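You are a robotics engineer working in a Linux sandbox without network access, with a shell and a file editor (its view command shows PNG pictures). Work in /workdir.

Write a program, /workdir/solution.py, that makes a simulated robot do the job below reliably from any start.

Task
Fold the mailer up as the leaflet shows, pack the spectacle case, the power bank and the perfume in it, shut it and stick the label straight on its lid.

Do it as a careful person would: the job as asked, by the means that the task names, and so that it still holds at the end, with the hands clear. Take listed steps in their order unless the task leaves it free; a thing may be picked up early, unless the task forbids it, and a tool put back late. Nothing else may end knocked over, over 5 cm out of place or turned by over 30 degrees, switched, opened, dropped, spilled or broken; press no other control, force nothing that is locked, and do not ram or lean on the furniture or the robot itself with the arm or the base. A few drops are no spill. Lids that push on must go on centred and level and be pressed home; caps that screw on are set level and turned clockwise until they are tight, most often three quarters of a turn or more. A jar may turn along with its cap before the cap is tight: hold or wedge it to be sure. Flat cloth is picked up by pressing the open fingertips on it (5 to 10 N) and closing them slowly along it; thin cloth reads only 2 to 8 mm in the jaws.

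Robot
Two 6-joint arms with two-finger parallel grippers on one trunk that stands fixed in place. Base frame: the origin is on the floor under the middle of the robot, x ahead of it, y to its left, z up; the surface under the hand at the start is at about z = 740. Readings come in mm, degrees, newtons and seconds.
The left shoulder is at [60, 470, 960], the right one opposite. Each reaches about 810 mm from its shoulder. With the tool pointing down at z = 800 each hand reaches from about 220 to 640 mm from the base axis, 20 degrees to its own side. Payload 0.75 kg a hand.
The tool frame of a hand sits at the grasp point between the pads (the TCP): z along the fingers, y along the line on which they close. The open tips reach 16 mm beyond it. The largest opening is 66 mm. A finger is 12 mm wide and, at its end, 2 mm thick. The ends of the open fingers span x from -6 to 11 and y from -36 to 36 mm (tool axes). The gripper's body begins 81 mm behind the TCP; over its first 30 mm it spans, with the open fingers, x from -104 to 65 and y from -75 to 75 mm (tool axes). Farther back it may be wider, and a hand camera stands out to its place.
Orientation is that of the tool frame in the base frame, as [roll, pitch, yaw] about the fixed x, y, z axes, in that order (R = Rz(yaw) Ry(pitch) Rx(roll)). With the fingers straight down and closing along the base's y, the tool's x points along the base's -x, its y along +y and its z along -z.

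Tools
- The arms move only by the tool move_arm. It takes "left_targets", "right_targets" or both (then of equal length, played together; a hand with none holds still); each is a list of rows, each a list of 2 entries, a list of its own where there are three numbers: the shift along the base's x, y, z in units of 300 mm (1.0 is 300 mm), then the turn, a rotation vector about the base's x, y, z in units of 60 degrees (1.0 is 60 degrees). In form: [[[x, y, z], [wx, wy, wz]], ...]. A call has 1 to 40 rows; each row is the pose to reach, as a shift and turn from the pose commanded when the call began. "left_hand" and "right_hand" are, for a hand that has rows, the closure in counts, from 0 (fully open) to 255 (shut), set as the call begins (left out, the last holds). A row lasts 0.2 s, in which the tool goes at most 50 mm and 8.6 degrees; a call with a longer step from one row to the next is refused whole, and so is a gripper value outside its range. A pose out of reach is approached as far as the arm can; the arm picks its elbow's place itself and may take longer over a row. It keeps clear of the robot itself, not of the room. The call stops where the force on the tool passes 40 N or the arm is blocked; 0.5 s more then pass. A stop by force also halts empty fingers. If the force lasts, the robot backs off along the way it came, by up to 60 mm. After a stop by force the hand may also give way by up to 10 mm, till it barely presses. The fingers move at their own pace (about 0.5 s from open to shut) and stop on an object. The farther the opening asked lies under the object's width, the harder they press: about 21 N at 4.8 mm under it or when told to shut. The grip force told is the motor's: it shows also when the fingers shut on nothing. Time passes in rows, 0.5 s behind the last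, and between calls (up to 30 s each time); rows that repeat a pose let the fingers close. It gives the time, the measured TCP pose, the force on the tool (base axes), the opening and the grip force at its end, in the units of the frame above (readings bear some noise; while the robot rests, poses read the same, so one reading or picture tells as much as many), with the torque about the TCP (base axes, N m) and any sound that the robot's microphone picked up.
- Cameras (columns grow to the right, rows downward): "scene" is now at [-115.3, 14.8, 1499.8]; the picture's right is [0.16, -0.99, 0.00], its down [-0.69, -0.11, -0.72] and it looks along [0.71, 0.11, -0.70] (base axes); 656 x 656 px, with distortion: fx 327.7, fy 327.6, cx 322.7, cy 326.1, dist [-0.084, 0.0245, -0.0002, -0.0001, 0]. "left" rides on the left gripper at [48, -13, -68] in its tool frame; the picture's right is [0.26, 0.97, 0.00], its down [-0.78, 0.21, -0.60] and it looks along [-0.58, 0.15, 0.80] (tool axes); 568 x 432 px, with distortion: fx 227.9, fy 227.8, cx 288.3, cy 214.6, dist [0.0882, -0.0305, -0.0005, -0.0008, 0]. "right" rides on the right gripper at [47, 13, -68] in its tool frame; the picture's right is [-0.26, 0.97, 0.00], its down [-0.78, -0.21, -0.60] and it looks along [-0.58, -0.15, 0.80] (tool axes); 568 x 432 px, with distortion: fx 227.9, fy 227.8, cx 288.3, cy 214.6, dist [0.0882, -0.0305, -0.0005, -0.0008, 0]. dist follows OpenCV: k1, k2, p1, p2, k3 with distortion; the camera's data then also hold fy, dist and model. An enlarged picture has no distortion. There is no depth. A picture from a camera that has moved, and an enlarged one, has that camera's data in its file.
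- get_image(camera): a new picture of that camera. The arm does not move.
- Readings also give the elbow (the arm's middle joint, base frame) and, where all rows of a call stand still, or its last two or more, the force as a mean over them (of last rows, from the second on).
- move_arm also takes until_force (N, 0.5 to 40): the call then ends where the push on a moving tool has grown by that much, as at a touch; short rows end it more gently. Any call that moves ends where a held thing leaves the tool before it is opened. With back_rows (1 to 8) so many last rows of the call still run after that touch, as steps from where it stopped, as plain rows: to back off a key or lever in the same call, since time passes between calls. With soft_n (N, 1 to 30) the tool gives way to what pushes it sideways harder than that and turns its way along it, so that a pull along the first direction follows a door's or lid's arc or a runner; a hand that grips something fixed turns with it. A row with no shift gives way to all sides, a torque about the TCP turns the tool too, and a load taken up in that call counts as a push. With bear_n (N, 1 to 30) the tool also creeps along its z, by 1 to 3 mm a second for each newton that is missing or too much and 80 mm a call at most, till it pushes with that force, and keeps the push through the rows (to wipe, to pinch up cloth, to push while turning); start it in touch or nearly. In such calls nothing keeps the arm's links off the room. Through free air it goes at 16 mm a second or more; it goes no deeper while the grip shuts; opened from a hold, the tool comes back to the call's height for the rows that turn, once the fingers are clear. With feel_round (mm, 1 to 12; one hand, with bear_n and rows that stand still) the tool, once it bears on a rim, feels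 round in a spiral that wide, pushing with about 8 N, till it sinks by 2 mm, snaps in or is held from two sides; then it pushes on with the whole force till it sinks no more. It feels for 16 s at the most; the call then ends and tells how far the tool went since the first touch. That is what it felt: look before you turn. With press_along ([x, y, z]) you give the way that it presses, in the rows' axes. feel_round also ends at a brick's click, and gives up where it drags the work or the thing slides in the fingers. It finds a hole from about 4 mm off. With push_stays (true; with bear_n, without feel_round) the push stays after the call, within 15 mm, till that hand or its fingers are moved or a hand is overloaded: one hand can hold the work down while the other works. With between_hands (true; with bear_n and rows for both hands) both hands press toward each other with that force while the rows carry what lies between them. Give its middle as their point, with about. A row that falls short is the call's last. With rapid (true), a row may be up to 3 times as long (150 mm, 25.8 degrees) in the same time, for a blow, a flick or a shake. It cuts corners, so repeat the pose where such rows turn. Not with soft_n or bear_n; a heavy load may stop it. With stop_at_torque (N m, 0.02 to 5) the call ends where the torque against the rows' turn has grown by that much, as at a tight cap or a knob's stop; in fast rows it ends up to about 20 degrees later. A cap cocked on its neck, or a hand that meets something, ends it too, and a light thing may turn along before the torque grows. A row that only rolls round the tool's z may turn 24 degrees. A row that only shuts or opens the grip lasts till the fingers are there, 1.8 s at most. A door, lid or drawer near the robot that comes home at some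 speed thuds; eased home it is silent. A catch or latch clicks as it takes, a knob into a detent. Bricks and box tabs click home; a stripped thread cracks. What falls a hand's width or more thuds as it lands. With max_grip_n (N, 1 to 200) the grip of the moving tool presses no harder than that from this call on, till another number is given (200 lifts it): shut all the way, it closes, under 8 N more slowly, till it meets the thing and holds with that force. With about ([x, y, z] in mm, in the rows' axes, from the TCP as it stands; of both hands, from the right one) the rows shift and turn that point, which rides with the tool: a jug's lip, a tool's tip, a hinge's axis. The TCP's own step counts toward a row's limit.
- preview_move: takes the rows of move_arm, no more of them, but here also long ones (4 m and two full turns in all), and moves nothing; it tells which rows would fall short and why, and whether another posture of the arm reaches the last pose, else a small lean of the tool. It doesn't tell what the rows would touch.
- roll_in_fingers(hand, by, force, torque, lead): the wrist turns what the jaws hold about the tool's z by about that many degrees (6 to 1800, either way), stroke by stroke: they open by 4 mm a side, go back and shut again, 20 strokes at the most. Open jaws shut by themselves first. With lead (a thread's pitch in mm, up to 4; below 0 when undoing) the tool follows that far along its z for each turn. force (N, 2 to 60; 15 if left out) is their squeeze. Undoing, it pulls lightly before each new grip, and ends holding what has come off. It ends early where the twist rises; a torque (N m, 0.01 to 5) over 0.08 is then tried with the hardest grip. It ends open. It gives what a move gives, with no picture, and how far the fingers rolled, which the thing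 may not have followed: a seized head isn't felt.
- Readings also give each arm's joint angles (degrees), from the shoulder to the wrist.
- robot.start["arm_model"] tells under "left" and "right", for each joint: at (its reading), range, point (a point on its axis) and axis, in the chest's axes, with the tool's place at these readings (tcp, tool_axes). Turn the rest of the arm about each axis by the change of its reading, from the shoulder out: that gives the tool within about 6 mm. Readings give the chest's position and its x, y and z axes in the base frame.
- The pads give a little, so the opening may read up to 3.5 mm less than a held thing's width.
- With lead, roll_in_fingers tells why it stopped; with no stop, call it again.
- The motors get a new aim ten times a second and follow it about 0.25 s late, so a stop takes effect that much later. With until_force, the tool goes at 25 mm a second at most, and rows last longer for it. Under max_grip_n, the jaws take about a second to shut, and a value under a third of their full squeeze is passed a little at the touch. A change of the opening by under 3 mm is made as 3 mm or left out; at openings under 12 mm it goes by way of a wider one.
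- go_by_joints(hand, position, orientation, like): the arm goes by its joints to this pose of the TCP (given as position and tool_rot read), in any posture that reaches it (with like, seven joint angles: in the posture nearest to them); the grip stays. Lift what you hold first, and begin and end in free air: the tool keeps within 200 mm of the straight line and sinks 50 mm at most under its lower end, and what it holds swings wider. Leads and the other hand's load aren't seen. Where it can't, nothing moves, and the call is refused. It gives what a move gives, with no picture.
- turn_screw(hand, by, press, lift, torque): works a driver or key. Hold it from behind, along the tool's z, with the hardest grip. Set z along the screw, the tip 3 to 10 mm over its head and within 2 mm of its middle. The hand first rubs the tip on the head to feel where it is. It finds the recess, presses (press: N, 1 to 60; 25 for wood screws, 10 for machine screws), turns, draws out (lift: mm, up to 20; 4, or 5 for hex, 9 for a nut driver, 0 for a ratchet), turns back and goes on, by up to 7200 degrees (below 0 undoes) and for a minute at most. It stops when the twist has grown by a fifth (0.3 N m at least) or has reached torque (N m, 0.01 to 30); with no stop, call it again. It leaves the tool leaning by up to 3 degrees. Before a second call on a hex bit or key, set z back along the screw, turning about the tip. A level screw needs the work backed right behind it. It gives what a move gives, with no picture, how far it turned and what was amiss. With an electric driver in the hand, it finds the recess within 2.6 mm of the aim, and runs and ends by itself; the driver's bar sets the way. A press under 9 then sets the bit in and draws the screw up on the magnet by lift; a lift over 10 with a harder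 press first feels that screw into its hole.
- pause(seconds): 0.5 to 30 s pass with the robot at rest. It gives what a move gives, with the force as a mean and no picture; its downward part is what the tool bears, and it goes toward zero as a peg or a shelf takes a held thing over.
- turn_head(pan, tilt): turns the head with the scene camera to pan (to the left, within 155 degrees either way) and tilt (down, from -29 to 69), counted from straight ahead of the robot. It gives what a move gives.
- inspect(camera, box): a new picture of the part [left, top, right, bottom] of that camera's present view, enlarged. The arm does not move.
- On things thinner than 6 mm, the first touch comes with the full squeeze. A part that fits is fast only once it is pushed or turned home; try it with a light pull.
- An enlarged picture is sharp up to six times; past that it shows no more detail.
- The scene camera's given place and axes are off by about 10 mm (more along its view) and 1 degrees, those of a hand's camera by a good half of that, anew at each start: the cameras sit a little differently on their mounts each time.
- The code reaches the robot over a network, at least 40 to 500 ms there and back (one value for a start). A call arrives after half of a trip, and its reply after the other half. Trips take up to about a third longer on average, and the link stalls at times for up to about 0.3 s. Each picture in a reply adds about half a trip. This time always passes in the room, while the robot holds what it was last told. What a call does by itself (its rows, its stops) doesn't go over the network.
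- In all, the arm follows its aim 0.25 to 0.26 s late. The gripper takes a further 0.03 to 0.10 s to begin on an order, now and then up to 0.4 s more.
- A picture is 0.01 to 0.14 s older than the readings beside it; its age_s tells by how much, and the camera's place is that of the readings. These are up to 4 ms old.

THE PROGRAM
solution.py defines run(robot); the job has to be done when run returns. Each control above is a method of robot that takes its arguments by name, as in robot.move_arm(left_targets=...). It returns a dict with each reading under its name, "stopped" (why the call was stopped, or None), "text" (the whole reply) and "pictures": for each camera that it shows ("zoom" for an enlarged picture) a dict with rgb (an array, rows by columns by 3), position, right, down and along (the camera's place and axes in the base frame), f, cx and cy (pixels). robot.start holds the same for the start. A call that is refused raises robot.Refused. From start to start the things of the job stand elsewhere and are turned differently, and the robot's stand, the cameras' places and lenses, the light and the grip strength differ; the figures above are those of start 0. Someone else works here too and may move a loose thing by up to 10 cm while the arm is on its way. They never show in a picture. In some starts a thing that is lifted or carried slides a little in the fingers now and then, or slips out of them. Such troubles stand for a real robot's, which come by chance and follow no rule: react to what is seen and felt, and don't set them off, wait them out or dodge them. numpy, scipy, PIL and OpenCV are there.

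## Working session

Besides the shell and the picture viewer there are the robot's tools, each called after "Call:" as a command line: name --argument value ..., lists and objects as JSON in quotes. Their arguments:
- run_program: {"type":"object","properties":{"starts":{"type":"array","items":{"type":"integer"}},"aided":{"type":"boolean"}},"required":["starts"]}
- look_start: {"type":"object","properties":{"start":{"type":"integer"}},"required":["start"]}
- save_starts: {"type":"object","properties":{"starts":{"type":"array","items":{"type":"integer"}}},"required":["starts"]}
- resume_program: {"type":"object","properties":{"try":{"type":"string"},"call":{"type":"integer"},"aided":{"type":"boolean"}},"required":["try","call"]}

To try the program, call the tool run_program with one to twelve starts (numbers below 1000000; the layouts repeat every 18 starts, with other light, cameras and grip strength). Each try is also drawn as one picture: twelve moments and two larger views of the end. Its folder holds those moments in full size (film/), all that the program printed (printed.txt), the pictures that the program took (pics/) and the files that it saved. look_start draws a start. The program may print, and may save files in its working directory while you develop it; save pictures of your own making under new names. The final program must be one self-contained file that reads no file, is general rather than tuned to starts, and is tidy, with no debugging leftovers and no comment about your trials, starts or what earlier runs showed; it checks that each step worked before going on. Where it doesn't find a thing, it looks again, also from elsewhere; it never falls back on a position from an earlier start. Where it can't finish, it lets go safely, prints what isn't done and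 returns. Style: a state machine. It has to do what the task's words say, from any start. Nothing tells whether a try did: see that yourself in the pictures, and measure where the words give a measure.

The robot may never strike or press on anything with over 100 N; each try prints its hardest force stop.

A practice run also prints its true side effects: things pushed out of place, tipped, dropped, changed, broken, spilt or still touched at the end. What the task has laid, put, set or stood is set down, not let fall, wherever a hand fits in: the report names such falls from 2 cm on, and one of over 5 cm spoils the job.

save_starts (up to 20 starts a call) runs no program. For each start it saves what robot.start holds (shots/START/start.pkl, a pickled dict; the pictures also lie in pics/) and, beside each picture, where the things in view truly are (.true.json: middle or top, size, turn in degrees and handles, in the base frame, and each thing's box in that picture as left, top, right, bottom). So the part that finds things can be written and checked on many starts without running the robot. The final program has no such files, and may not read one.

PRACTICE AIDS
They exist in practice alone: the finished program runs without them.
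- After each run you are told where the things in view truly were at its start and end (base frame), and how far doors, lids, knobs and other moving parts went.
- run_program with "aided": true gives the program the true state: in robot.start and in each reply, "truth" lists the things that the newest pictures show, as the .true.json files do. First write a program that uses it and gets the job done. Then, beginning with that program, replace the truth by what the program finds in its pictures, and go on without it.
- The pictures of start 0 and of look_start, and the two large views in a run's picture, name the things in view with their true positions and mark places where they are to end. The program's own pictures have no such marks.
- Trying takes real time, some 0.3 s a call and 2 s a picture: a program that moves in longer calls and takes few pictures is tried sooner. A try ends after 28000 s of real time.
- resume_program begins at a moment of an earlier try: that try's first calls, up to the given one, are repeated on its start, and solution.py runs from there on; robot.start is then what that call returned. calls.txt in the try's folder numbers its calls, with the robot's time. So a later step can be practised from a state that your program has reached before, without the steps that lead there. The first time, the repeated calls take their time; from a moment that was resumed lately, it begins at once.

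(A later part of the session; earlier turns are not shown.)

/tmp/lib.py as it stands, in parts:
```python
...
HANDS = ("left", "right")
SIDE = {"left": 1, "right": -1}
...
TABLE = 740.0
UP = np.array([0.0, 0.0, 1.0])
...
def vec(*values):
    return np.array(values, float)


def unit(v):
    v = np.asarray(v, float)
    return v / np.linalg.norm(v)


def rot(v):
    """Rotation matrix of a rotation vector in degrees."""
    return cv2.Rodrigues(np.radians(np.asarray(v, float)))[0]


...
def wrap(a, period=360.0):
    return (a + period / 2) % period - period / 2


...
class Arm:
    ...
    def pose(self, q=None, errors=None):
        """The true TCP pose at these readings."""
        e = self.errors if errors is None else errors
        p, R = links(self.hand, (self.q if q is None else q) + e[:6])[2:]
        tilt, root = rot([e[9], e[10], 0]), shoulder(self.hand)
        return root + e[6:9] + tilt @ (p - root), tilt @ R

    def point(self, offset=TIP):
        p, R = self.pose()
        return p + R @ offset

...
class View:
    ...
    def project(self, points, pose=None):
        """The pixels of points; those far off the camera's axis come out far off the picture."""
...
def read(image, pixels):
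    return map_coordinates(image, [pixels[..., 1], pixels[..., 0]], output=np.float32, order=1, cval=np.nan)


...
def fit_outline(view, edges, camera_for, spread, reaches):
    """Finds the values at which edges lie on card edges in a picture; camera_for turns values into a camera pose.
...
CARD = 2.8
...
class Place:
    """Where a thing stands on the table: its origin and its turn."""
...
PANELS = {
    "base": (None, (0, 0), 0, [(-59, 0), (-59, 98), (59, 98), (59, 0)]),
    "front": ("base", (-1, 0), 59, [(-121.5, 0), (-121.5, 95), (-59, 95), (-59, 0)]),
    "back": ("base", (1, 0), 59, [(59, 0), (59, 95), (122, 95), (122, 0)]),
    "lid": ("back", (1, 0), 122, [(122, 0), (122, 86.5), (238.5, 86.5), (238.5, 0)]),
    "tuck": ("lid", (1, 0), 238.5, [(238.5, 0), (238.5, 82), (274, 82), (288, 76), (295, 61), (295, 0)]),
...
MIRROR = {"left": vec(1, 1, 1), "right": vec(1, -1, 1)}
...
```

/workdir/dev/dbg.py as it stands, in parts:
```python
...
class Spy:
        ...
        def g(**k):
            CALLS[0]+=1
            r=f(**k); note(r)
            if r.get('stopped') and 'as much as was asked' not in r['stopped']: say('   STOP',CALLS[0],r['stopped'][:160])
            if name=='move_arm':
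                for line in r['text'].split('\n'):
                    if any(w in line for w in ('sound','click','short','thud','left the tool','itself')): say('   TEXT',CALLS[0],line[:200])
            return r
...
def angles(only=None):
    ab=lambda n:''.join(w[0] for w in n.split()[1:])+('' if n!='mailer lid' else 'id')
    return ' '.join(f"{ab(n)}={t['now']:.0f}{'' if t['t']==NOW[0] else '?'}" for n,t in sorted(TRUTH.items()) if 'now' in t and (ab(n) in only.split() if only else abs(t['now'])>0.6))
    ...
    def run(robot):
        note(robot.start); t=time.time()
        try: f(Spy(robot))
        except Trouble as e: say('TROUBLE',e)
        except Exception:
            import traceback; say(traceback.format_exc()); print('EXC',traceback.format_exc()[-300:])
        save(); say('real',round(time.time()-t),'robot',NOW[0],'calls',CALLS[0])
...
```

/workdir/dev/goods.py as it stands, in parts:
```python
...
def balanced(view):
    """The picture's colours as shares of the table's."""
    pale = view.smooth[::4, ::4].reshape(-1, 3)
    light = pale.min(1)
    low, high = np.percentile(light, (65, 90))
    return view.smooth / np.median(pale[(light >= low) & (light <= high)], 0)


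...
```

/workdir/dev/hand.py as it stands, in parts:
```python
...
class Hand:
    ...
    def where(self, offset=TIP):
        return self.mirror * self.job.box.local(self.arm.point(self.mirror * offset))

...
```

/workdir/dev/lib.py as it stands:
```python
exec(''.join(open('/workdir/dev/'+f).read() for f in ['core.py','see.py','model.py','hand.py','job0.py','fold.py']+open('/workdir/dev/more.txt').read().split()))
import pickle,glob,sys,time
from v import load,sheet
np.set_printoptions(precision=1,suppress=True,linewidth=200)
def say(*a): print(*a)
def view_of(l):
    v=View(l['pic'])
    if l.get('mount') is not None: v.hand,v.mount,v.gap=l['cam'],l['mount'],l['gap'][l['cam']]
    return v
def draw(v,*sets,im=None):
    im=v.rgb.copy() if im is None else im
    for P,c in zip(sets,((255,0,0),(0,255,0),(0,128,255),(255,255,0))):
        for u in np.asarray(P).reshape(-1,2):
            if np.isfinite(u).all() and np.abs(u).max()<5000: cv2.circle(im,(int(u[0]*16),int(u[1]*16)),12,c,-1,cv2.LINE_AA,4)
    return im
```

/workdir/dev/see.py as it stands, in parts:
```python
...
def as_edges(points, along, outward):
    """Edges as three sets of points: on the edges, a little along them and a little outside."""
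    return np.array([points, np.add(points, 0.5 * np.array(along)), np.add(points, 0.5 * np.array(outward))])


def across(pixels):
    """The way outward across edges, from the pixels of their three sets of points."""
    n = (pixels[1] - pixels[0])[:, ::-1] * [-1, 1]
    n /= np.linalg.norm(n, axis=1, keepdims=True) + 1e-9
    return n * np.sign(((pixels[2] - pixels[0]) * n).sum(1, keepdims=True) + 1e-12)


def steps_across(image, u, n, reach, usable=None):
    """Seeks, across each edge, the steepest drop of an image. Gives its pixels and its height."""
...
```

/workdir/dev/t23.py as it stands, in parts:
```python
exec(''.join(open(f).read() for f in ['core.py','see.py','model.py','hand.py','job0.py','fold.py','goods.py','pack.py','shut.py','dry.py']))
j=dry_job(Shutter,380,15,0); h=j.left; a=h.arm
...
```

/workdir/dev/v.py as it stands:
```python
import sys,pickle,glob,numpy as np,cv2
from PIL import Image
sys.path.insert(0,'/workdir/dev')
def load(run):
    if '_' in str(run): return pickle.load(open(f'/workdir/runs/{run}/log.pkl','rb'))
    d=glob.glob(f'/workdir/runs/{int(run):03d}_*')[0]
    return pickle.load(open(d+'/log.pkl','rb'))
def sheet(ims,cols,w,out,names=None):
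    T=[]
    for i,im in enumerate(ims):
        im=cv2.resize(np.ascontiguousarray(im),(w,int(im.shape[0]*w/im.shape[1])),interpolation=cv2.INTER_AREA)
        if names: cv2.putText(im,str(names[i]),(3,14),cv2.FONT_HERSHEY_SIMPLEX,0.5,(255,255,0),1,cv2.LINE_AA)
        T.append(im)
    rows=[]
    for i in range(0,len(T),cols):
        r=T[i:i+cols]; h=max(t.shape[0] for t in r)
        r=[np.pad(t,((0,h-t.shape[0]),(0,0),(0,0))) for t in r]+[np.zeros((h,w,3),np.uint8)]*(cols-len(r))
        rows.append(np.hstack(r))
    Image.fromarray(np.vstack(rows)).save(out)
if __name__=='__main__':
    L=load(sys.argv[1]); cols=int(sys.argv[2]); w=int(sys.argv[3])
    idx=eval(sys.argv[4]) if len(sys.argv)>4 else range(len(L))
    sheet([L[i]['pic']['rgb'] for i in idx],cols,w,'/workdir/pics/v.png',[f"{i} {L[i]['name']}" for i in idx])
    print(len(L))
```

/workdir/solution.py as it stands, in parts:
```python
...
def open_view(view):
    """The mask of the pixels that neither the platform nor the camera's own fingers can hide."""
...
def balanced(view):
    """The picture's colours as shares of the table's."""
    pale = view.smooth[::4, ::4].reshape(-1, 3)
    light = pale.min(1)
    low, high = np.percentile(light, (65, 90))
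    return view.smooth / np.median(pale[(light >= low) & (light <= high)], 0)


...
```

View /workdir/pics/v.png

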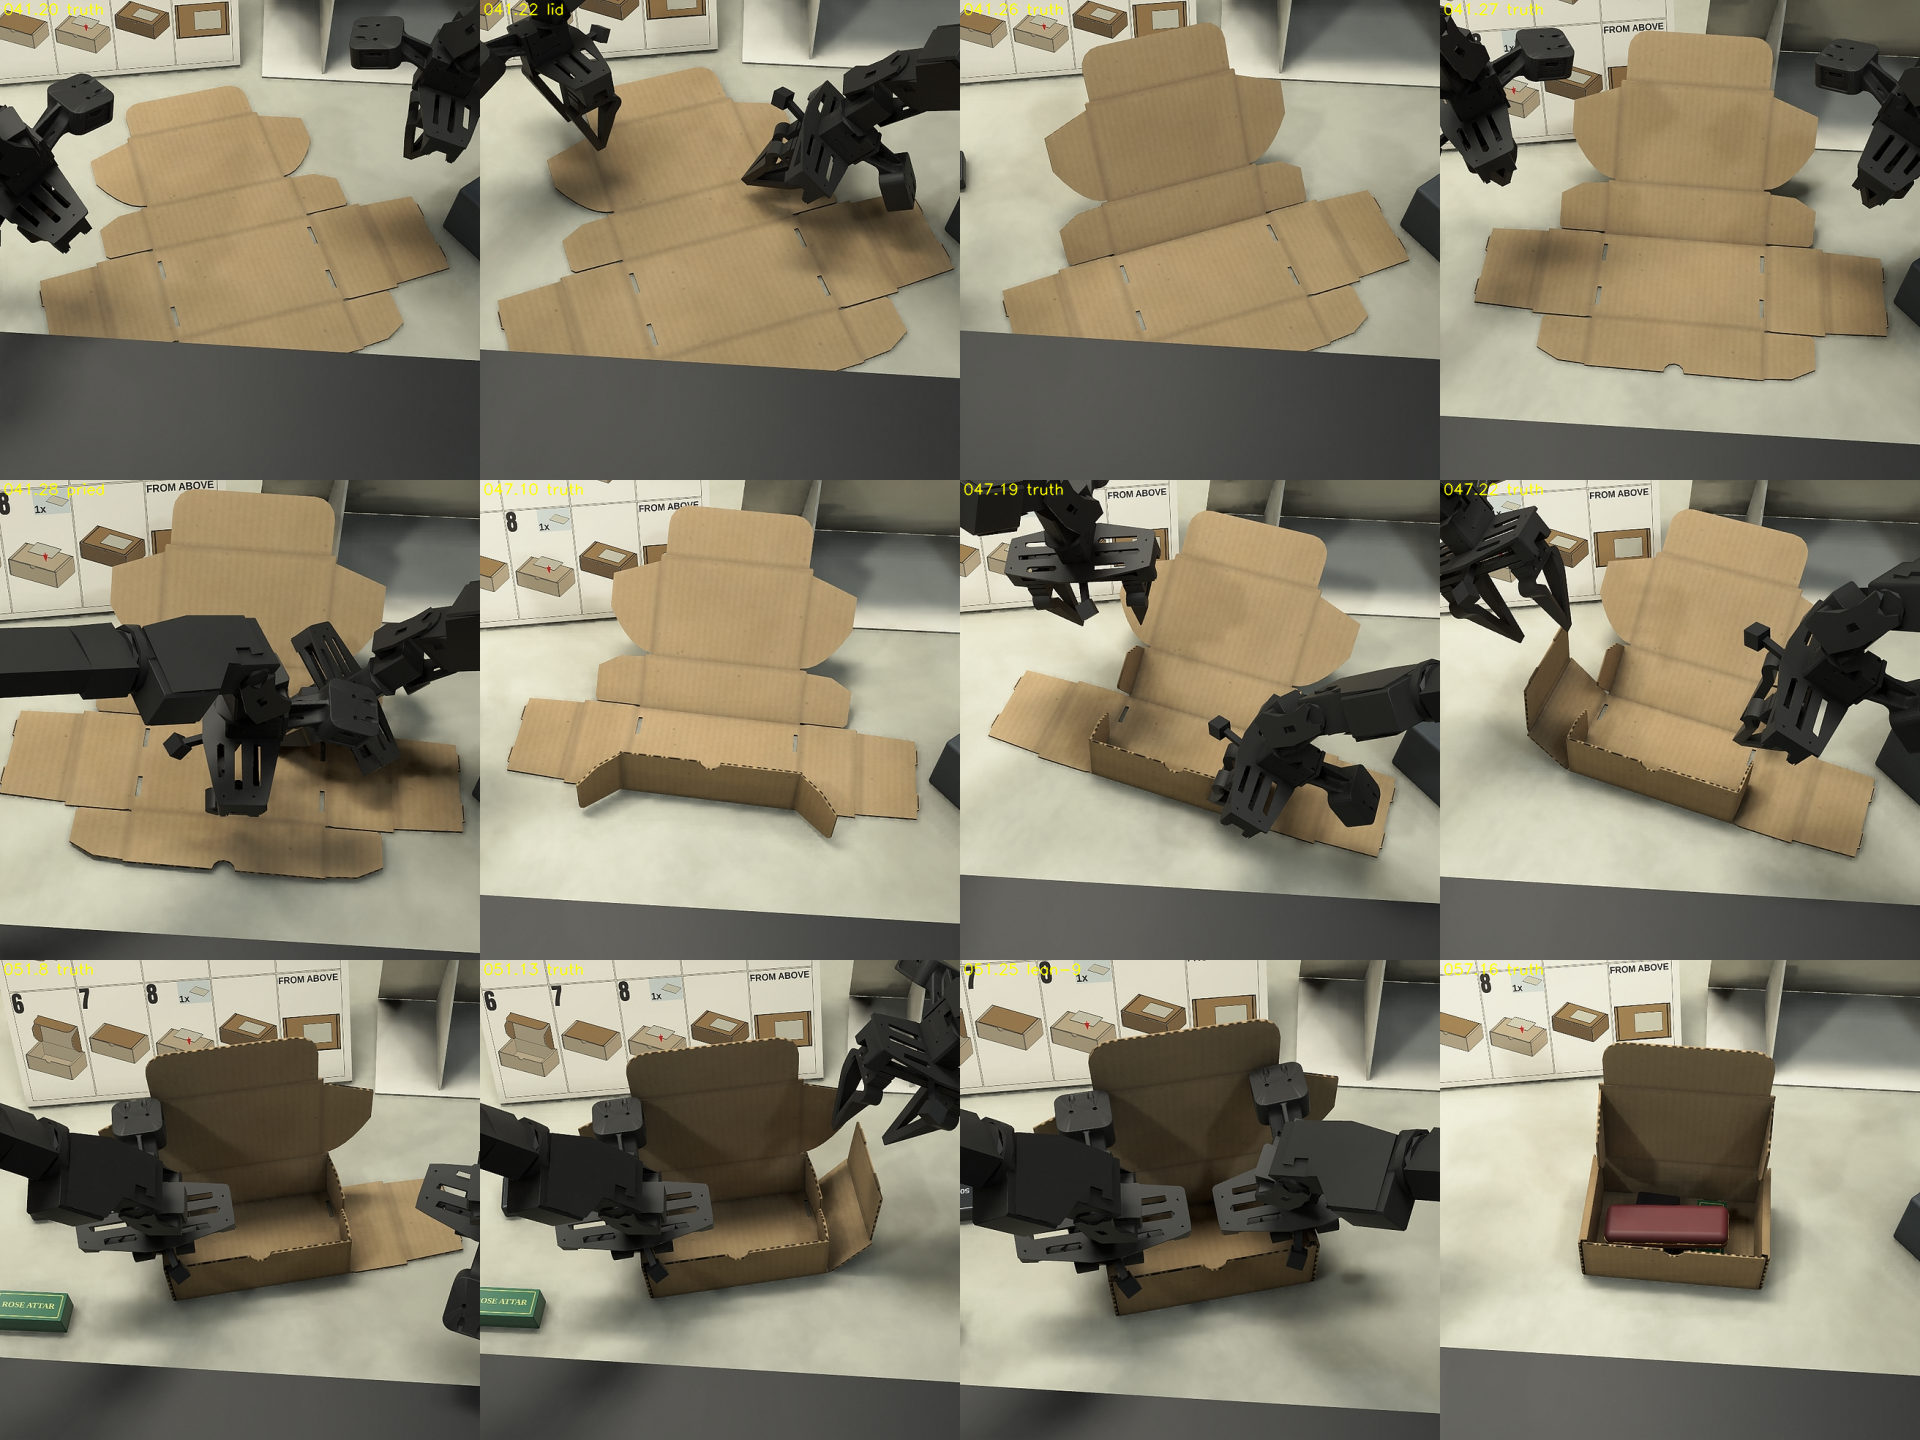

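```bash
cd /workdir/dev; python3 - <<'E'
exec(open('lib.py').read())
S=[('047_start5',[22]),('057_start5',[16]),('035_start8',[-3])]
ims=[];b=[];g=[]
print(glob.glob('../runs/035*'))
for r,idx in S:
    L=load(r if glob.glob('../runs/'+r) else r[:3])
    for i in idx:
        v=view_of(L[i]); ims.append(v.rgb)
        pale=v.smooth[::4,::4].reshape(-1,3); light=pale.min(1); lo,hi=np.percentile(light,(80,95)); P=np.median(pale[(light>=lo)&(light<=hi)],0); print(P)
        s=v.smooth/P; brown=(s[...,0]-s[...,2])/(s[...,0]+s[...,2]+0.12)
        known=(s.mean(-1)>0.45)|(brown>0.1)
        im=np.clip(brown*700+40,0,255).astype(np.uint8); im=np.dstack([im,im,np.where(known,im,160).astype(np.uint8)]); b.append(im)
        red=s[...,0]; top=cv2.morphologyEx(red,cv2.MORPH_CLOSE,np.ones((7,7),np.uint8)); gr=(top-red)/(top+0.1)
        g.append(np.dstack([np.clip(cv2.GaussianBlur(gr,(0,0),1.2)*900,0,255).astype(np.uint8)]*3))
sheet([im[80:560] for im in ims+b+g],3,600,'/workdir/pics/v.png')
E
```

```text
['../runs/035_start8']
[212.3 211.1 188. ]
[226.5 224.6 201.9]
[182.  175.5 150.5]
```

View /workdir/pics/v.png

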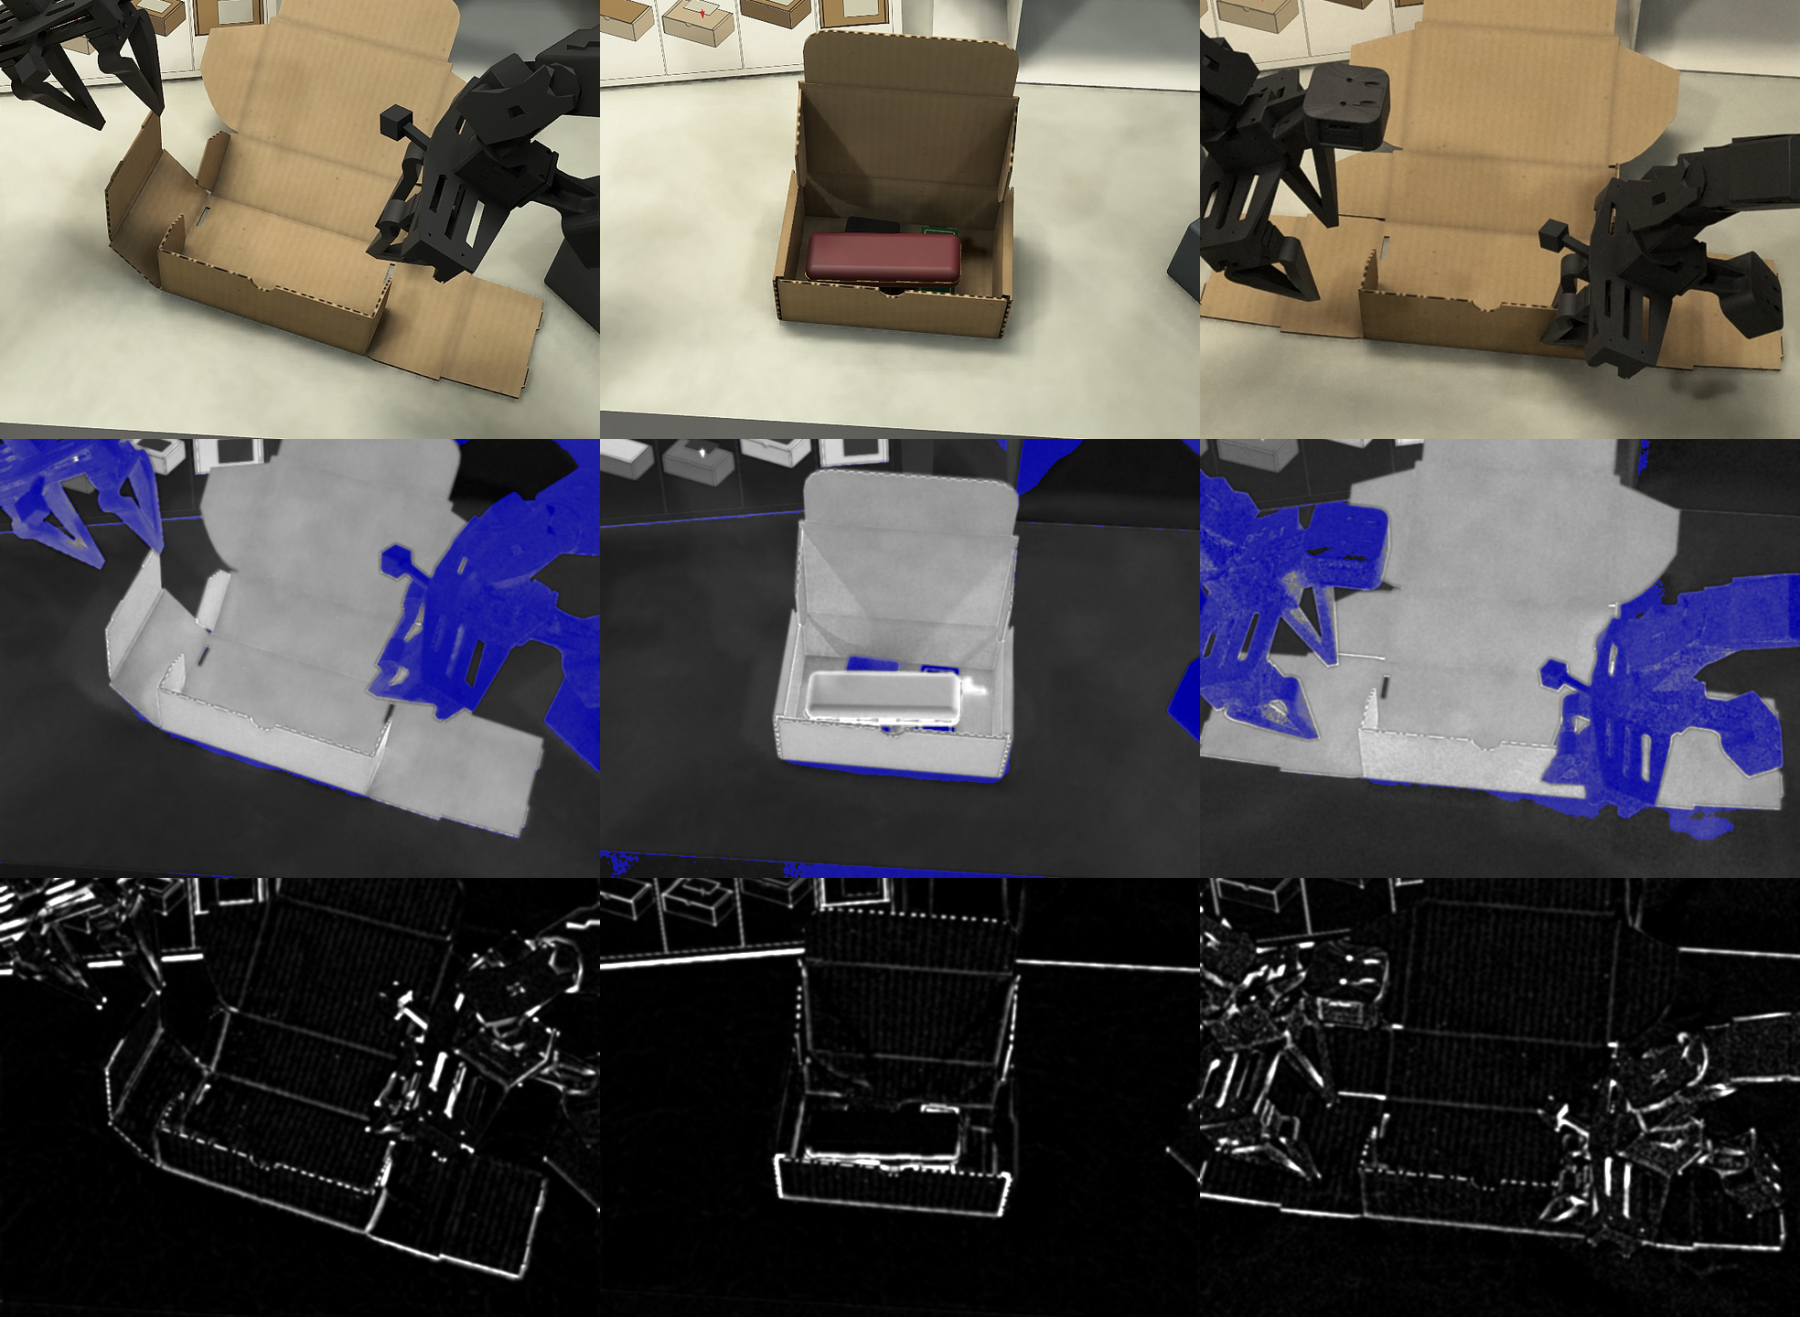

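```bash
cd /workdir/dev; cp model.py model_v1.py; cat > shape.py <<'E'


# ---------------------------------------------------------------- measuring the mailer

Panel = namedtuple("Panel", "parent out distance outline")


def whole_panels():
    """The panels of both halves by name, each after its parent."""
    panels = {}
    for name, (parent, out, distance, outline) in PANELS.items():
        out, outline = vec(*out, 0), np.array([(x, y, 0) for x, y in outline], float)
        if outline[0, 1] == 0:
            panels[name] = Panel(parent, out, distance, np.vstack([outline[1:-1], outline[-2:0:-1] * MIRROR["right"]]))
            continue
        for side, mirror in MIRROR.items():
            panels[f"{side} {name}"] = Panel(parent if parent in panels else f"{side} {parent}", out * mirror, distance,
                                             (outline * mirror)[::SIDE[side]])
    return panels


def inside(outline, points):
    """Which flat points lie inside a panel's outline."""
    sides, off = np.roll(outline, -1, 0) - outline, points[:, None] - outline
    return (sides[:, 1] * off[..., 0] >= sides[:, 0] * off[..., 1]).all(1)


def panel_rims():
    """Points round all panels as edges, the number of each one's panel and whether the card is cut there."""
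    rims = [(a + (b - a) * t, unit(b - a), np.cross(UP, unit(b - a)), number)
            for number, panel in enumerate(WHOLE.values()) for a, b in zip(panel.outline, np.roll(panel.outline, -1, 0))
            for t in np.linspace(0, 1, 2 * int(np.linalg.norm(b - a) / 5) + 3)[1::2]]
    points, along, outward, numbers = map(np.array, zip(*rims))
    cut = ~np.any([inside(panel.outline, points + outward) for panel in WHOLE.values()], 0)
    return as_edges(points, along, outward), numbers, cut


WHOLE = whole_panels()
RIMS, RIM_PANEL, RIM_CUT = panel_rims()


class Shape:
    """The mailer at a place with its creases at certain angles."""

    def __init__(self, place, angles):
        self.place, self.angles, frames = place, angles, {}
        for name, panel in WHOLE.items():
            R, t = frames.get(panel.parent, (place.R, place.origin))
            crease = panel.out * panel.distance + UP * CARD / 2
            turn = rot(vec(panel.out[1], -panel.out[0], 0) * angles.get(name, 0.0))
            frames[name] = R @ turn, t + R @ (crease - turn @ crease)
        self.R, self.t = map(np.array, zip(*frames.values()))

    def changed(self, names, by):
        """This shape with its place changed by the first three values and the named creases by the others."""
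        return Shape(self.place.changed(by[:3]), {**self.angles, **{n: self.angles.get(n, 0.0) + b for n, b in zip(names, by[3:])}})

    def rims(self, chosen, heights):
        """The chosen edges of the panels, each at its height in the card's thickness."""
        panels = RIM_PANEL[chosen]
        return np.einsum("nij,knj->kni", self.R[panels], RIMS[:, chosen] + np.multiply.outer(heights, UP)) + self.t[panels]

    def faces(self, eye):
        """For each panel, the height of the face that shows from a point."""
        return CARD * (((eye - self.t) * self.R[:, :, 2]).sum(1) > 0)

    def cover(self, view, scale=1):
        """The mask of the pixels that the mailer covers, in a picture that is smaller by a scale."""
        mask = np.zeros(view.light[::scale, ::scale].shape, np.uint8)
        corners = [(panel.outline + UP * z) @ R.T + t for panel, z, R, t in zip(WHOLE.values(), self.faces(view.pose[0]), self.R, self.t)]
        pixels = np.round(view.project(np.vstack(corners)) * 16 / scale).astype(np.int32)
        for outline in np.split(pixels, np.cumsum([len(points) for points in corners[:-1]])):
            cv2.fillConvexPoly(mask, outline, 1, shift=4)
        return mask

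    def open_cuts(self, eye):
        """The numbers of the edge points whose cut face shows from a point."""
        chosen = np.flatnonzero(RIM_CUT)
        points, _, outside = self.rims(chosen, CARD / 2)
        facing = 2 * ((outside - points) * (eye - points)).sum(1) > 0.3 * np.linalg.norm(eye - points, axis=1)
        chosen, points = chosen[facing], points[facing]
        shown = points[:, 2] > TABLE + CARD
        for panel, R, t in zip(WHOLE.values(), self.R, self.t):
            start, end = (points - t) @ R - UP * CARD / 2, (eye - t) @ R - UP * CARD / 2
            share = start[:, 2] / (start[:, 2] - end[2])
            shown &= ~((share > 0.004) & (share < 1) & inside(panel.outline, start + share[:, None] * (end - start)))
        return chosen[shown]


class Evidence:
    """What a picture shows of card: where it is, where it is not, and where its cut edges run."""

    def __init__(self, view):
        share = balanced(view)
        self.view, self.brown = view, np.minimum((share[..., 0] - share[..., 2]) / (share[..., 0] + share[..., 2] + 0.12), 0.2)
        card, light = (self.brown > 0.11) & (share[..., 0] > 0.12), share.mean(-1)
        dark = (~card & (light < 0.42)).astype(np.uint8)
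        hidden = cv2.dilate(cv2.morphologyEx(dark, cv2.MORPH_OPEN, np.ones((13, 13))), np.ones((9, 9))) & dark
        self.known = (hidden == 0) & (card | (light > 0.2)) & open_view(view)
        self.votes = (np.where(card, 1, -1) * self.known).astype(np.float32)
        slope = np.hypot(*np.gradient(np.log(share[..., 0] + 0.1)))
        within = cv2.erode(cv2.morphologyEx(card.astype(np.uint8), cv2.MORPH_CLOSE, np.ones((5, 5))), np.ones((9, 9))) > 0
        self.rough = np.where(within, np.minimum(cv2.GaussianBlur(slope, (0, 0), 1.6) / 0.09, 1.3) - 0.35, 0).astype(np.float32)

    def score(self, shape):
        """How well a shape agrees with the picture, in pixels."""
        cuts = self.view.project(shape.rims(shape.open_cuts(self.view.pose[0]), CARD / 2)[0])
        return 4 * (shape.cover(self.view, 2) * self.votes[::2, ::2]).sum() + 30 * np.nansum(read(self.rough, cuts))

    def search(self, shape, names, rounds):
        """Changes the place and the named creases one by one to what agrees best; a round gives a step and their count."""
        for step, count in rounds:
            for way in np.diag([1, 1, 0.4] + [1.0] * len(names)):
                tries = range(-count, count + 1) if way[3:].any() else range(-2, 3)
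                shape = max((shape.changed(names, way * step * n) for n in sorted(tries, key=abs)), key=self.score)
        return shape

    def fit(self, shape, names, reaches):
        """Lays the shape's outline and cut edges on the picture's. Gives it and the share of its outline that agrees."""
        view, everything = self.view, np.arange(len(RIM_PANEL))
        faces = shape.faces(view.pose[0])[RIM_PANEL]
        pixels = view.project(shape.rims(everything, faces))
        beyond = pixels[0] + 4 * across(pixels)
        outer = everything[(read(shape.cover(view), beyond) == 0) & (read(self.known, beyond) == 1)]
        cuts = np.setdiff1d(shape.open_cuts(view.pose[0]), outer)
        cuts = cuts[np.nan_to_num(read(self.rough, pixels[0, cuts])) != 0]
        chosen, heights, count = np.r_[outer, cuts], np.r_[faces[outer], np.full(len(cuts), CARD / 2)], len(outer)

        def seek(_, u, n, reach):
            found, height = steps_across(self.brown, u, n, reach, self.known)
            steps = np.arange(-reach, reach + 0.1, 0.5)
            ridge = np.nan_to_num(read(self.rough, u[count:, None] + n[count:, None] * steps[:, None]))
            found[count:] = u[count:] + n[count:] * steps[np.argmax(ridge - 0.02 * np.abs(steps), 1), None]
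            return found, np.r_[height[:count] > 0.05, ridge.max(1) > 0.25]

        by, _, agree = fit_outline(view, lambda v: view.project(shape.changed(names, v).rims(chosen, heights)),
                                   vec(6, 6, 2, *[3] * len(names)), reaches, seek)
        return shape.changed(names, by), agree[:count].sum() / max(count, 60)

    def measure(self, shape, names):
        """The shape that the picture shows, where the named creases may stand otherwise, and how well it agrees."""
        shape = self.search(shape, names, ((16, 0), (5, 10), (5, 10), (2, 3)))
        for reaches in ((8, 5), (4, 3)):
            shape, share = self.fit(shape, names, reaches)
        return shape, share
E
cat > t30.py <<'E'
exec(open('lib.py').read()); exec(open('shape.py').read())
TN={'front':'front wall','back':'back wall','lid':'lid','tuck':'tuck flap'}
for s in HANDS: TN.update({f'{s} front ear':f'{s} front ear',f'{s} back ear':f'{s} back ear',f'{s} outer':f'{s} outer wall',f'{s} top':f'{s} wall top',f'{s} inner':f'{s} inner wall',f'{s} wing':f'{s} lid wing'})
def true_angles(l): return {n:l['truth']['mailer '+t]['now'] for n,t in TN.items() if 'mailer '+t in l['truth']}
def true_pl(l):
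    T=l['truth']; m=T['mailer']; c=np.array(m['centre'][:2]); a=m['yaw']+90; d=[]
    for n,(X,Y) in {'mailer left outer wall':(0,98),'mailer right outer wall':(0,-98),'mailer front wall':(-59,0),'mailer back wall':(59,0)}.items():
        if n in T and T[n]['t']==m['t']: p=np.array(T[n]['pivot'][:2])-c; d.append(wrap(np.degrees(np.arctan2(p[1],p[0])-np.arctan2(Y,X))-a))
    return vec(*c,a+np.clip(np.mean(d),-.5,.5) if d else a)
def overlay(v,sh):
    P=v.project(sh.rims(np.arange(len(RIM_PANEL)),sh.faces(v.pose[0])[RIM_PANEL]))
    b=P[0]+4*across(P); o=read(sh.cover(v),b)==0
    return draw(v,P[0][o],v.project(sh.rims(sh.open_cuts(v.pose[0]),CARD/2)[0]))
if __name__=='__main__':
    rng=np.random.default_rng(int(sys.argv[1]) if len(sys.argv)>1 else 0)
    C=[('041_start5',20,[]),('041_start5',22,['back','lid']),('041_start5',26,['back','lid','tuck']),('041_start5',27,['back','lid']),('041_start5',28,['front','back']),
       ('047_start5',10,['front','left front ear','right front ear','back']),('047_start5',12,['right front ear','back']),('047_start5',14,['right back ear','back']),('047_start5',16,['left front ear','back']),('047_start5',18,['left back ear','back']),
       ('047_start5',19,['back']),('047_start5',22,['left outer','left top','back']),('051_start5',8,['lid']),('051_start5',13,['lid','right outer','right top']),('051_start5',14,['lid','right outer','right top']),
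       ('057_start5',7,['lid','left wing']),('057_start5',16,['lid','left wing','right wing','tuck']),('057_start5',32,['lid','tuck']),('063_start5',17,['lid']),('070_start5',26,['lid']),('041_start7',-1,['back','lid']),('041_start8',-1,['back','lid'])]
    ims=[];cache={}
    for r,i,names in C:
        L=cache.setdefault(r,None) or load(r); cache[r]=L; l=L[i]; v=view_of(l); A=true_angles(l); tp=true_pl(l)
        t=time.time(); start=Shape(Place(*(tp+rng.normal(0,1,3)*[12,12,3])),{n:a+(rng.normal()*(15 if abs(a)>12 else 3) if n in names else 0) for n,a in A.items()})
        sh,share=Evidence(v).measure(start,names)
        print(r,i,l['name'],f'{share:.2f}',vec(*sh.place.origin[:2],sh.place.angle)-tp,' '.join(f"{n}={sh.angles[n]:.0f}/{A[n]:.0f}" for n in names),f'{time.time()-t:.1f}s')
        ims.append(overlay(v,sh))
    pickle.dump(ims,open('/tmp/ims.pkl','wb'))
E
python3 - <<'E'
import pickle
L=pickle.load(open('/workdir/runs/057_start5/log.pkl','rb')); print(sorted(L[16]['truth']))
E
python3 t30.py
```

```text
['basket', 'facecloth', 'label', 'label feeder', 'mailer', 'mailer back wall', 'mailer front wall', 'mailer inside', 'mailer leaflet', 'mailer left back ear', 'mailer left front ear', 'mailer left inner wall', 'mailer left lid wing', 'mailer left outer wall', 'mailer left wall top', 'mailer lid', 'mailer right back ear', 'mailer right front ear', 'mailer right inner wall', 'mailer right lid wing', 'mailer right outer wall', 'mailer right wall top', 'mailer tuck flap', 'perfume', 'power bank', 'spectacle case']
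041_start5 20 truth 0.05 [-25.  -15.5  11.4]  0.3s
041_start5 22 lid 0.00 [-54.7 -62.4 -10.1] back=-61/-0 lid=-13/4 0.3s
041_start5 26 truth 0.76 [3.  6.5 0.9] back=43/44 lid=14/7 tuck=-27/0 0.6s
041_start5 27 truth 0.73 [1.9 8.  0.8] back=42/44 lid=-2/7 0.5s
041_start5 28 pried 0.69 [1.3 8.5 1. ] front=4/5 back=37/38 0.4s
047_start5 10 truth 0.60 [1.7 8.9 0.8] front=94/94 left front ear=-43/-42 right front ear=-40/-42 back=37/38 0.7s
047_start5 12 ear 0.58 [1.8 8.8 0.9] right front ear=89/88 back=37/38 0.5s
047_start5 14 ear 0.63 [1.2 8.5 0.9] right back ear=80/82 back=31/32 0.5s
047_start5 16 ear 0.53 [1.5 8.  0.9] left front ear=92/88 back=32/33 0.5s
047_start5 18 ear 0.55 [2.3 9.3 0.8] left back ear=85/86 back=33/33 0.5s
047_start5 19 truth 0.57 [2.  9.3 0.8] back=33/33 0.3s
047_start5 22 truth 0.66 [1.6 9.  0.9] left outer=47/46 left top=29/32 back=34/34 0.6s
051_start5 8 truth 0.53 [1.3 7.5 0.6] lid=6/5 0.3s
051_start5 13 truth 0.56 [1.9 5.5 0.9] lid=6/3 right outer=46/90 right top=37/38 0.6s
051_start5 14 truth 0.58 [1.5 7.  0.5] lid=6/3 right outer=47/90 right top=33/38 0.5s
057_start5 7 wing 0.52 [2.  6.6 1. ] lid=6/5 left wing=92/93 0.4s
057_start5 16 truth 0.45 [3.6 6.5 0.8] lid=5/3 left wing=91/93 right wing=99/92 tuck=0/-0 0.6s
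057_start5 32 shut 0.46 [2.4 6.3 1.7] lid=57/53 tuck=38/44 0.4s
063_start5 17 shut 0.67 [3.6 6.6 1.1] lid=158/91 0.3s
070_start5 26 end 0.50 [1.5 7.  0.9] lid=52/92 0.3s
041_start7 -1 pried 0.68 [-3.3  0.1  0.1] back=40/39 lid=4/5 0.4s
041_start8 -1 back 0.77 [4.3 2.3 0.5] back=-1/0 lid=1/-0 0.4s
```

```bash
cd /workdir/dev; python3 - <<'E'
import re
s=open('shape.py').read()
s=s.replace('''the number of each one's panel and whether the card is cut there."""''','''with the number of each one's panel and of the panel beyond (-1 at a cut)."""''')
s=s.replace('''    cut = ~np.any([inside(panel.outline, points + outward) for panel in WHOLE.values()], 0)
    return as_edges(points, along, outward), numbers, cut''','''    beyond = np.array([inside(panel.outline, points + outward) for panel in WHOLE.values()])
    return as_edges(points, along, outward), numbers, np.where(beyond.any(0), beyond.argmax(0), -1)''')
s=s.replace("RIMS, RIM_PANEL, RIM_CUT =","RIMS, RIM_PANEL, RIM_BEYOND =")
s=s.replace('''"""The numbers of the edge points whose cut face shows from a point."""
        chosen = np.flatnonzero(RIM_CUT)''','''"""The numbers of the edge points at which a cut or a sharp fold shows from a point."""
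        normals = self.R[:, :, 2]
        chosen = np.flatnonzero((RIM_BEYOND < 0) | ((normals[RIM_PANEL] * normals[RIM_BEYOND]).sum(1) < 0.5))''')
s=s.replace('''{n: self.angles.get(n, 0.0) + b for n, b in zip(names, by[3:])}})''','''{n: self.angles.get(n, 0.0) + b for n, b in zip(names, by[3:])}})''')
s=s.replace('''                shape = max((shape.changed(names, way * step * n) for n in sorted(tries, key=abs)), key=self.score)
''','''                shapes = [shape.changed(names, way * step * n) for n in sorted(tries, key=abs)]
                shape = max(filter(Shape.possible, shapes), key=self.score, default=shape)
''')
s=s.replace('''    def rims(self, chosen''','''    def possible(self):
        return all(-75 < angle < 125 if "ear" in name else -6 < angle < (95 if name == "lid" else 125) for name, angle in self.angles.items())

    def rims(self, chosen''')
open('shape.py','w').write(s)
s=open('goods.py').read(); s=s.replace("(65, 90)","(80, 95)"); open('goods.py','w').write(s)
E
python3 t30.py; python3 -c "
import pickle;from v import sheet
I=pickle.load(open('/tmp/ims.pkl','rb')); sheet([I[k][60:560] for k in (0,5,9,16,18,19)],3,600,'/workdir/pics/v.png')"
```

```text
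041_start5 20 truth 0.88 [3.1 6.7 1.1]  0.2s
041_start5 22 lid 0.85 [3.2 6.1 1.1] back=-0/-0 lid=4/4 0.3s
041_start5 26 truth 0.77 [3.  6.3 0.9] back=37/44 lid=18/7 tuck=7/0 0.5s
041_start5 27 truth 0.74 [2.  8.  0.8] back=43/44 lid=-4/7 0.4s
041_start5 28 pried 0.70 [1.4 8.5 1. ] front=4/5 back=37/38 0.4s
047_start5 10 truth 0.60 [1.7 8.9 0.8] front=94/94 left front ear=-43/-42 right front ear=-40/-42 back=37/38 0.7s
047_start5 12 ear 0.62 [1.8 8.7 0.9] right front ear=89/88 back=37/38 0.4s
047_start5 14 ear 0.64 [1.3 8.3 1. ] right back ear=80/82 back=31/32 0.5s
047_start5 16 ear 0.53 [1.5 7.4 1. ] left front ear=91/88 back=32/33 0.5s
047_start5 18 ear 0.50 [2.9 8.  1.2] left back ear=84/86 back=32/33 0.5s
047_start5 19 truth 0.60 [2.  9.1 0.8] back=34/33 0.4s
047_start5 22 truth 0.64 [1.2 7.9 1.1] left outer=47/46 left top=29/32 back=34/34 0.5s
051_start5 8 truth 0.62 [1.5 6.5 0.8] lid=6/5 0.4s
051_start5 13 truth 0.53 [1.5 5.6 1. ] lid=6/3 right outer=46/90 right top=36/38 0.6s
051_start5 14 truth 0.58 [1.5 6.8 0.6] lid=6/3 right outer=47/90 right top=33/38 0.6s
057_start5 7 wing 0.53 [1.7 6.6 1.1] lid=6/5 left wing=92/93 0.5s
057_start5 16 truth 0.43 [3.7 6.6 0.9] lid=5/3 left wing=102/93 right wing=89/92 tuck=0/-0 0.8s
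057_start5 32 shut 0.45 [2.6 6.4 1.6] lid=68/53 tuck=33/44 0.6s
063_start5 17 shut 0.50 [2.8 6.8 1.2] lid=91/91 0.4s
070_start5 26 end 0.24 [ 0.9 -1.8  0.8] lid=39/92 0.3s
041_start7 -1 pried 0.68 [-3.3  0.1  0.1] back=41/39 lid=3/5 0.4s
041_start8 -1 back 0.77 [4.3 2.3 0.5] back=-1/0 lid=1/-0 0.4s
```

View /workdir/pics/v.png

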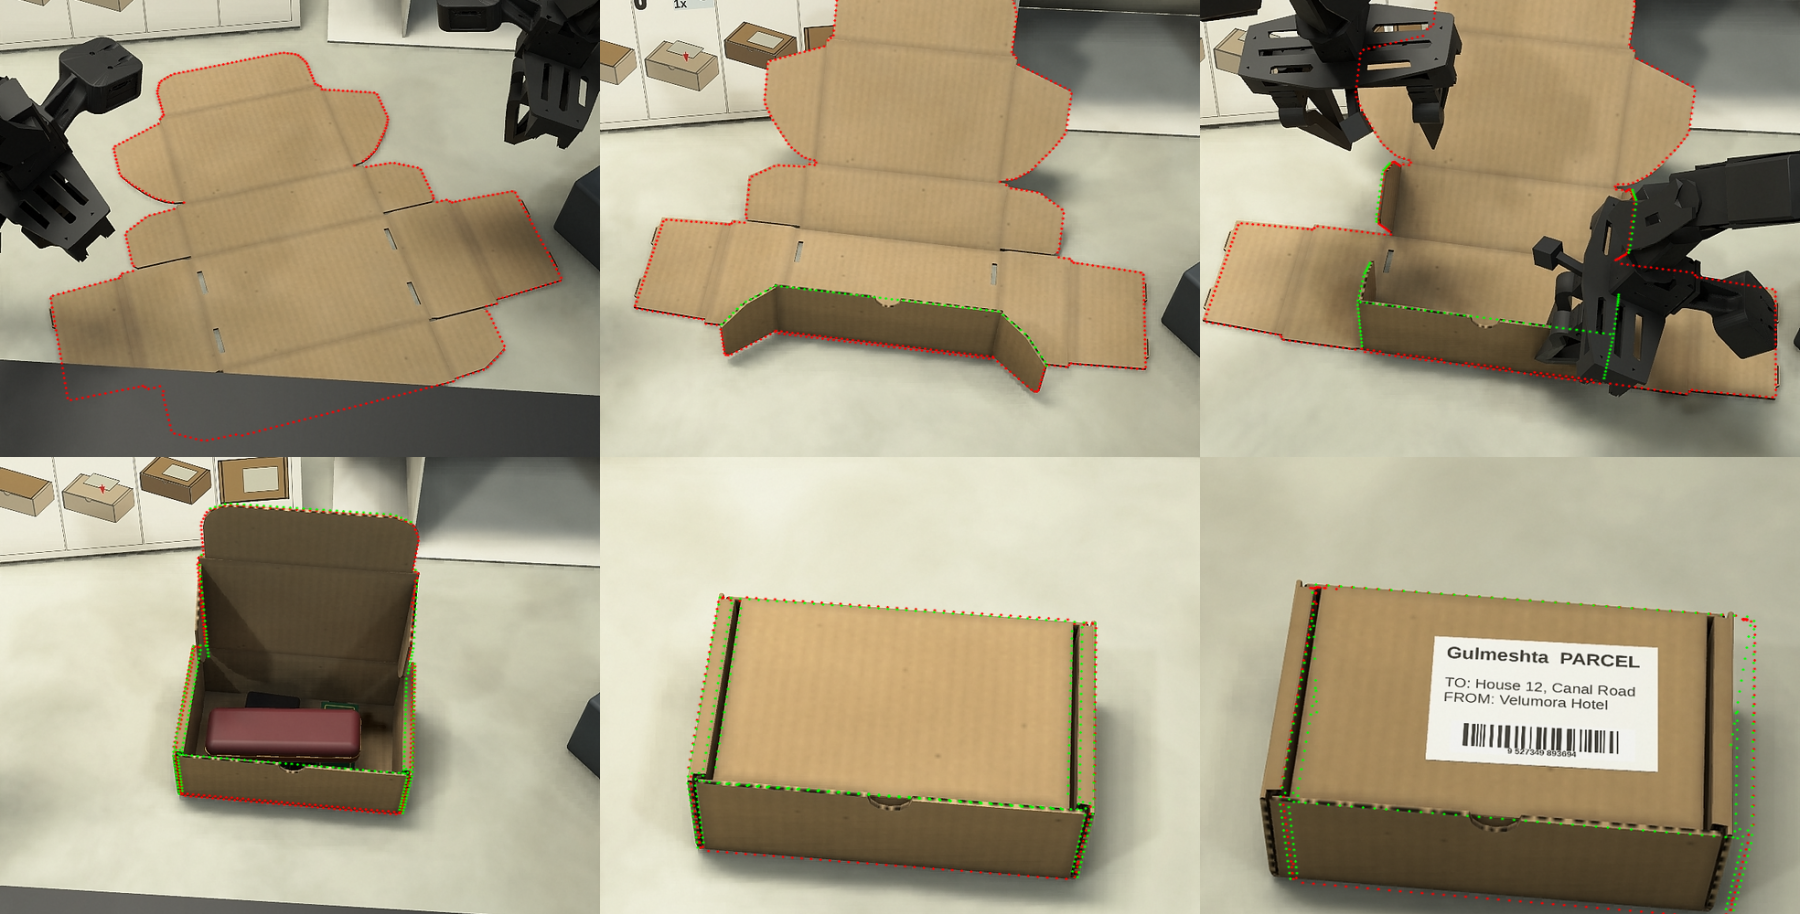

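```bash
cd /workdir/dev; python3 - <<'E'
s=open('shape.py').read()
a=s.index('    def score(self, shape):'); b=s.index('    def fit(self, shape')
s=s[:a]+'''    def area_score(self, shape):
        """How well a shape's silhouette agrees with the picture, in pixels."""
        return 4 * (shape.cover(self.view, 2) * self.votes[::2, ::2]).sum()

    def full_score(self, shape):
        cuts = self.view.project(shape.rims(shape.open_cuts(self.view.pose[0]), CARD / 2)[0])
        return self.area_score(shape) + 30 * np.nansum(read(self.rough, cuts))

    def search(self, shape, names, step, count):
        """Changes the place, then each named crease by so many steps at most, to what agrees best."""
        for way in np.diag([1, 1, 0.4] + [1.0] * len(names)):
            reach, score = (count, self.full_score) if way[3:].any() else (3, self.area_score)
            shapes = [shape.changed(names, way * step * n) for n in sorted(range(-reach, reach + 1), key=abs)]
            shape = max(shapes[:1] + [other for other in shapes if other.possible(names)], key=score)
        return shape

'''+s[b:]
s=s.replace('''    def possible(self):
        return all(-75 < angle < 125 if "ear" in name else -6 < angle < (95 if name == "lid" else 125) for name, angle in self.angles.items())
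''','''    def possible(self, names):
        return all((-75 if "ear" in name else -6) < self.angles[name] < (95 if name == "lid" else 125) for name in names)
''')
a=s.index('        by, _, agree = fit_outline(view, lambda v: view.project(shape.changed')
s=s[:a]+'''        return shape.changed(names, fit_outline(view, lambda v: view.project(shape.changed(names, v).rims(chosen, heights)),
                                                vec(6, 6, 2, *[3] * len(names)), reaches, seek)[0])

    def measure(self, shape, names):
        """The shape that the picture shows, given that of a guess only the place and the named creases may be wrong."""
        for step, count in ((16, 0), (8, 0), (5, 30), (4, 8), (2, 3)):
            shape = self.search(shape, names, step, count)
        return self.fit(self.fit(shape, names, (8, 5)), names, (4, 3))

    def misfit(self, shape):
        """The pixels in and round a shape that speak against it, as a share of those that speak for it."""
        cover = shape.cover(self.view)
        wrong = self.votes * (2.0 * cover - cv2.dilate(cover, np.ones((31, 31)))) < 0
        return cv2.morphologyEx(wrong.astype(np.uint8), cv2.MORPH_OPEN, np.ones((5, 5))).sum() / max(1, (self.votes * cover > 0).sum())
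'''
s=s.replace('''"""Lays the shape's outline and cut edges on the picture's. Gives it and the share of its outline that agrees."""''','''"""Lays the shape's outline and cut edges on the picture's."""''')
open('shape.py','w').write(s)
s=open('t30.py').read()
s=s.replace("sh,share=Evidence(v).measure(start,names)","E=Evidence(v); sh=E.measure(start,names); share=E.misfit(sh)*10").replace("[12,12,3]","[30,30,5]").replace("['back','lid','tuck']","['back']")
s=s.replace("exec(open('lib.py').read()); exec(open('shape.py').read())","exec(open('lib.py').read())")
open('t30.py','w').write(s)
E
echo "goods.py shape.py pack.py shut.py label.py" > more.txt; python3 t30.py 1
```

```text
041_start5 20 truth 0.03 [3.1 6.7 1.1]  0.2s
041_start5 22 lid 0.04 [3.2 6.1 1.1] back=-0/-0 lid=4/4 0.4s
041_start5 26 truth 0.13 [2.9 6.5 0.9] back=44/44 0.3s
041_start5 27 truth 0.14 [2.  8.  0.8] back=43/44 lid=-4/7 0.5s
041_start5 28 pried 0.27 [1.4 8.5 1. ] front=4/5 back=37/38 0.4s
047_start5 10 truth 0.12 [1.7 8.9 0.8] front=94/94 left front ear=-43/-42 right front ear=-40/-42 back=37/38 0.8s
047_start5 12 ear 0.14 [1.8 8.8 0.9] right front ear=-2/88 back=37/38 0.4s
047_start5 14 ear 0.15 [1.2 8.3 0.9] right back ear=80/82 back=31/32 0.5s
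047_start5 16 ear 0.34 [1.5 7.4 1. ] left front ear=91/88 back=32/33 0.5s
047_start5 18 ear 0.19 [2.6 8.1 1.1] left back ear=84/86 back=32/33 0.5s
047_start5 19 truth 0.05 [2.  9.3 0.8] back=33/33 0.4s
047_start5 22 truth 0.07 [1.2 7.9 1. ] left outer=47/46 left top=29/32 back=34/34 0.6s
051_start5 8 truth 0.20 [0.5 6.5 1.1] lid=6/5 0.3s
051_start5 13 truth 0.21 [0.6 5.3 1.3] lid=6/3 right outer=47/90 right top=35/38 0.7s
051_start5 14 truth 0.68 [2.3 0.4 1.3] lid=-7/3 right outer=50/90 right top=34/38 0.7s
057_start5 7 wing 0.02 [1.7 6.6 1.1] lid=6/5 left wing=92/93 0.5s
057_start5 16 truth 0.11 [3.7 6.6 0.9] lid=5/3 left wing=92/93 right wing=98/92 tuck=0/-0 0.9s
057_start5 32 shut 0.00 [2.4 6.6 1.6] lid=54/53 tuck=38/44 0.5s
063_start5 17 shut 0.00 [3.  6.5 1.3] lid=91/91 0.3s
070_start5 26 end 2.79 [1.5 7.1 0.9] lid=72/92 0.3s
041_start7 -1 pried 0.13 [-3.3  0.1  0.1] back=40/39 lid=3/5 0.4s
041_start8 -1 back 0.04 [4.3 2.3 0.5] back=-1/0 lid=1/-0 0.4s
```

```bash
cd /workdir/dev; python3 -c "
import pickle;from v import sheet
I=pickle.load(open('/tmp/ims.pkl','rb')); sheet([I[k][60:560] for k in (6,14)],2,656,'/workdir/pics/v.png')"
```

```text
(no output)
```

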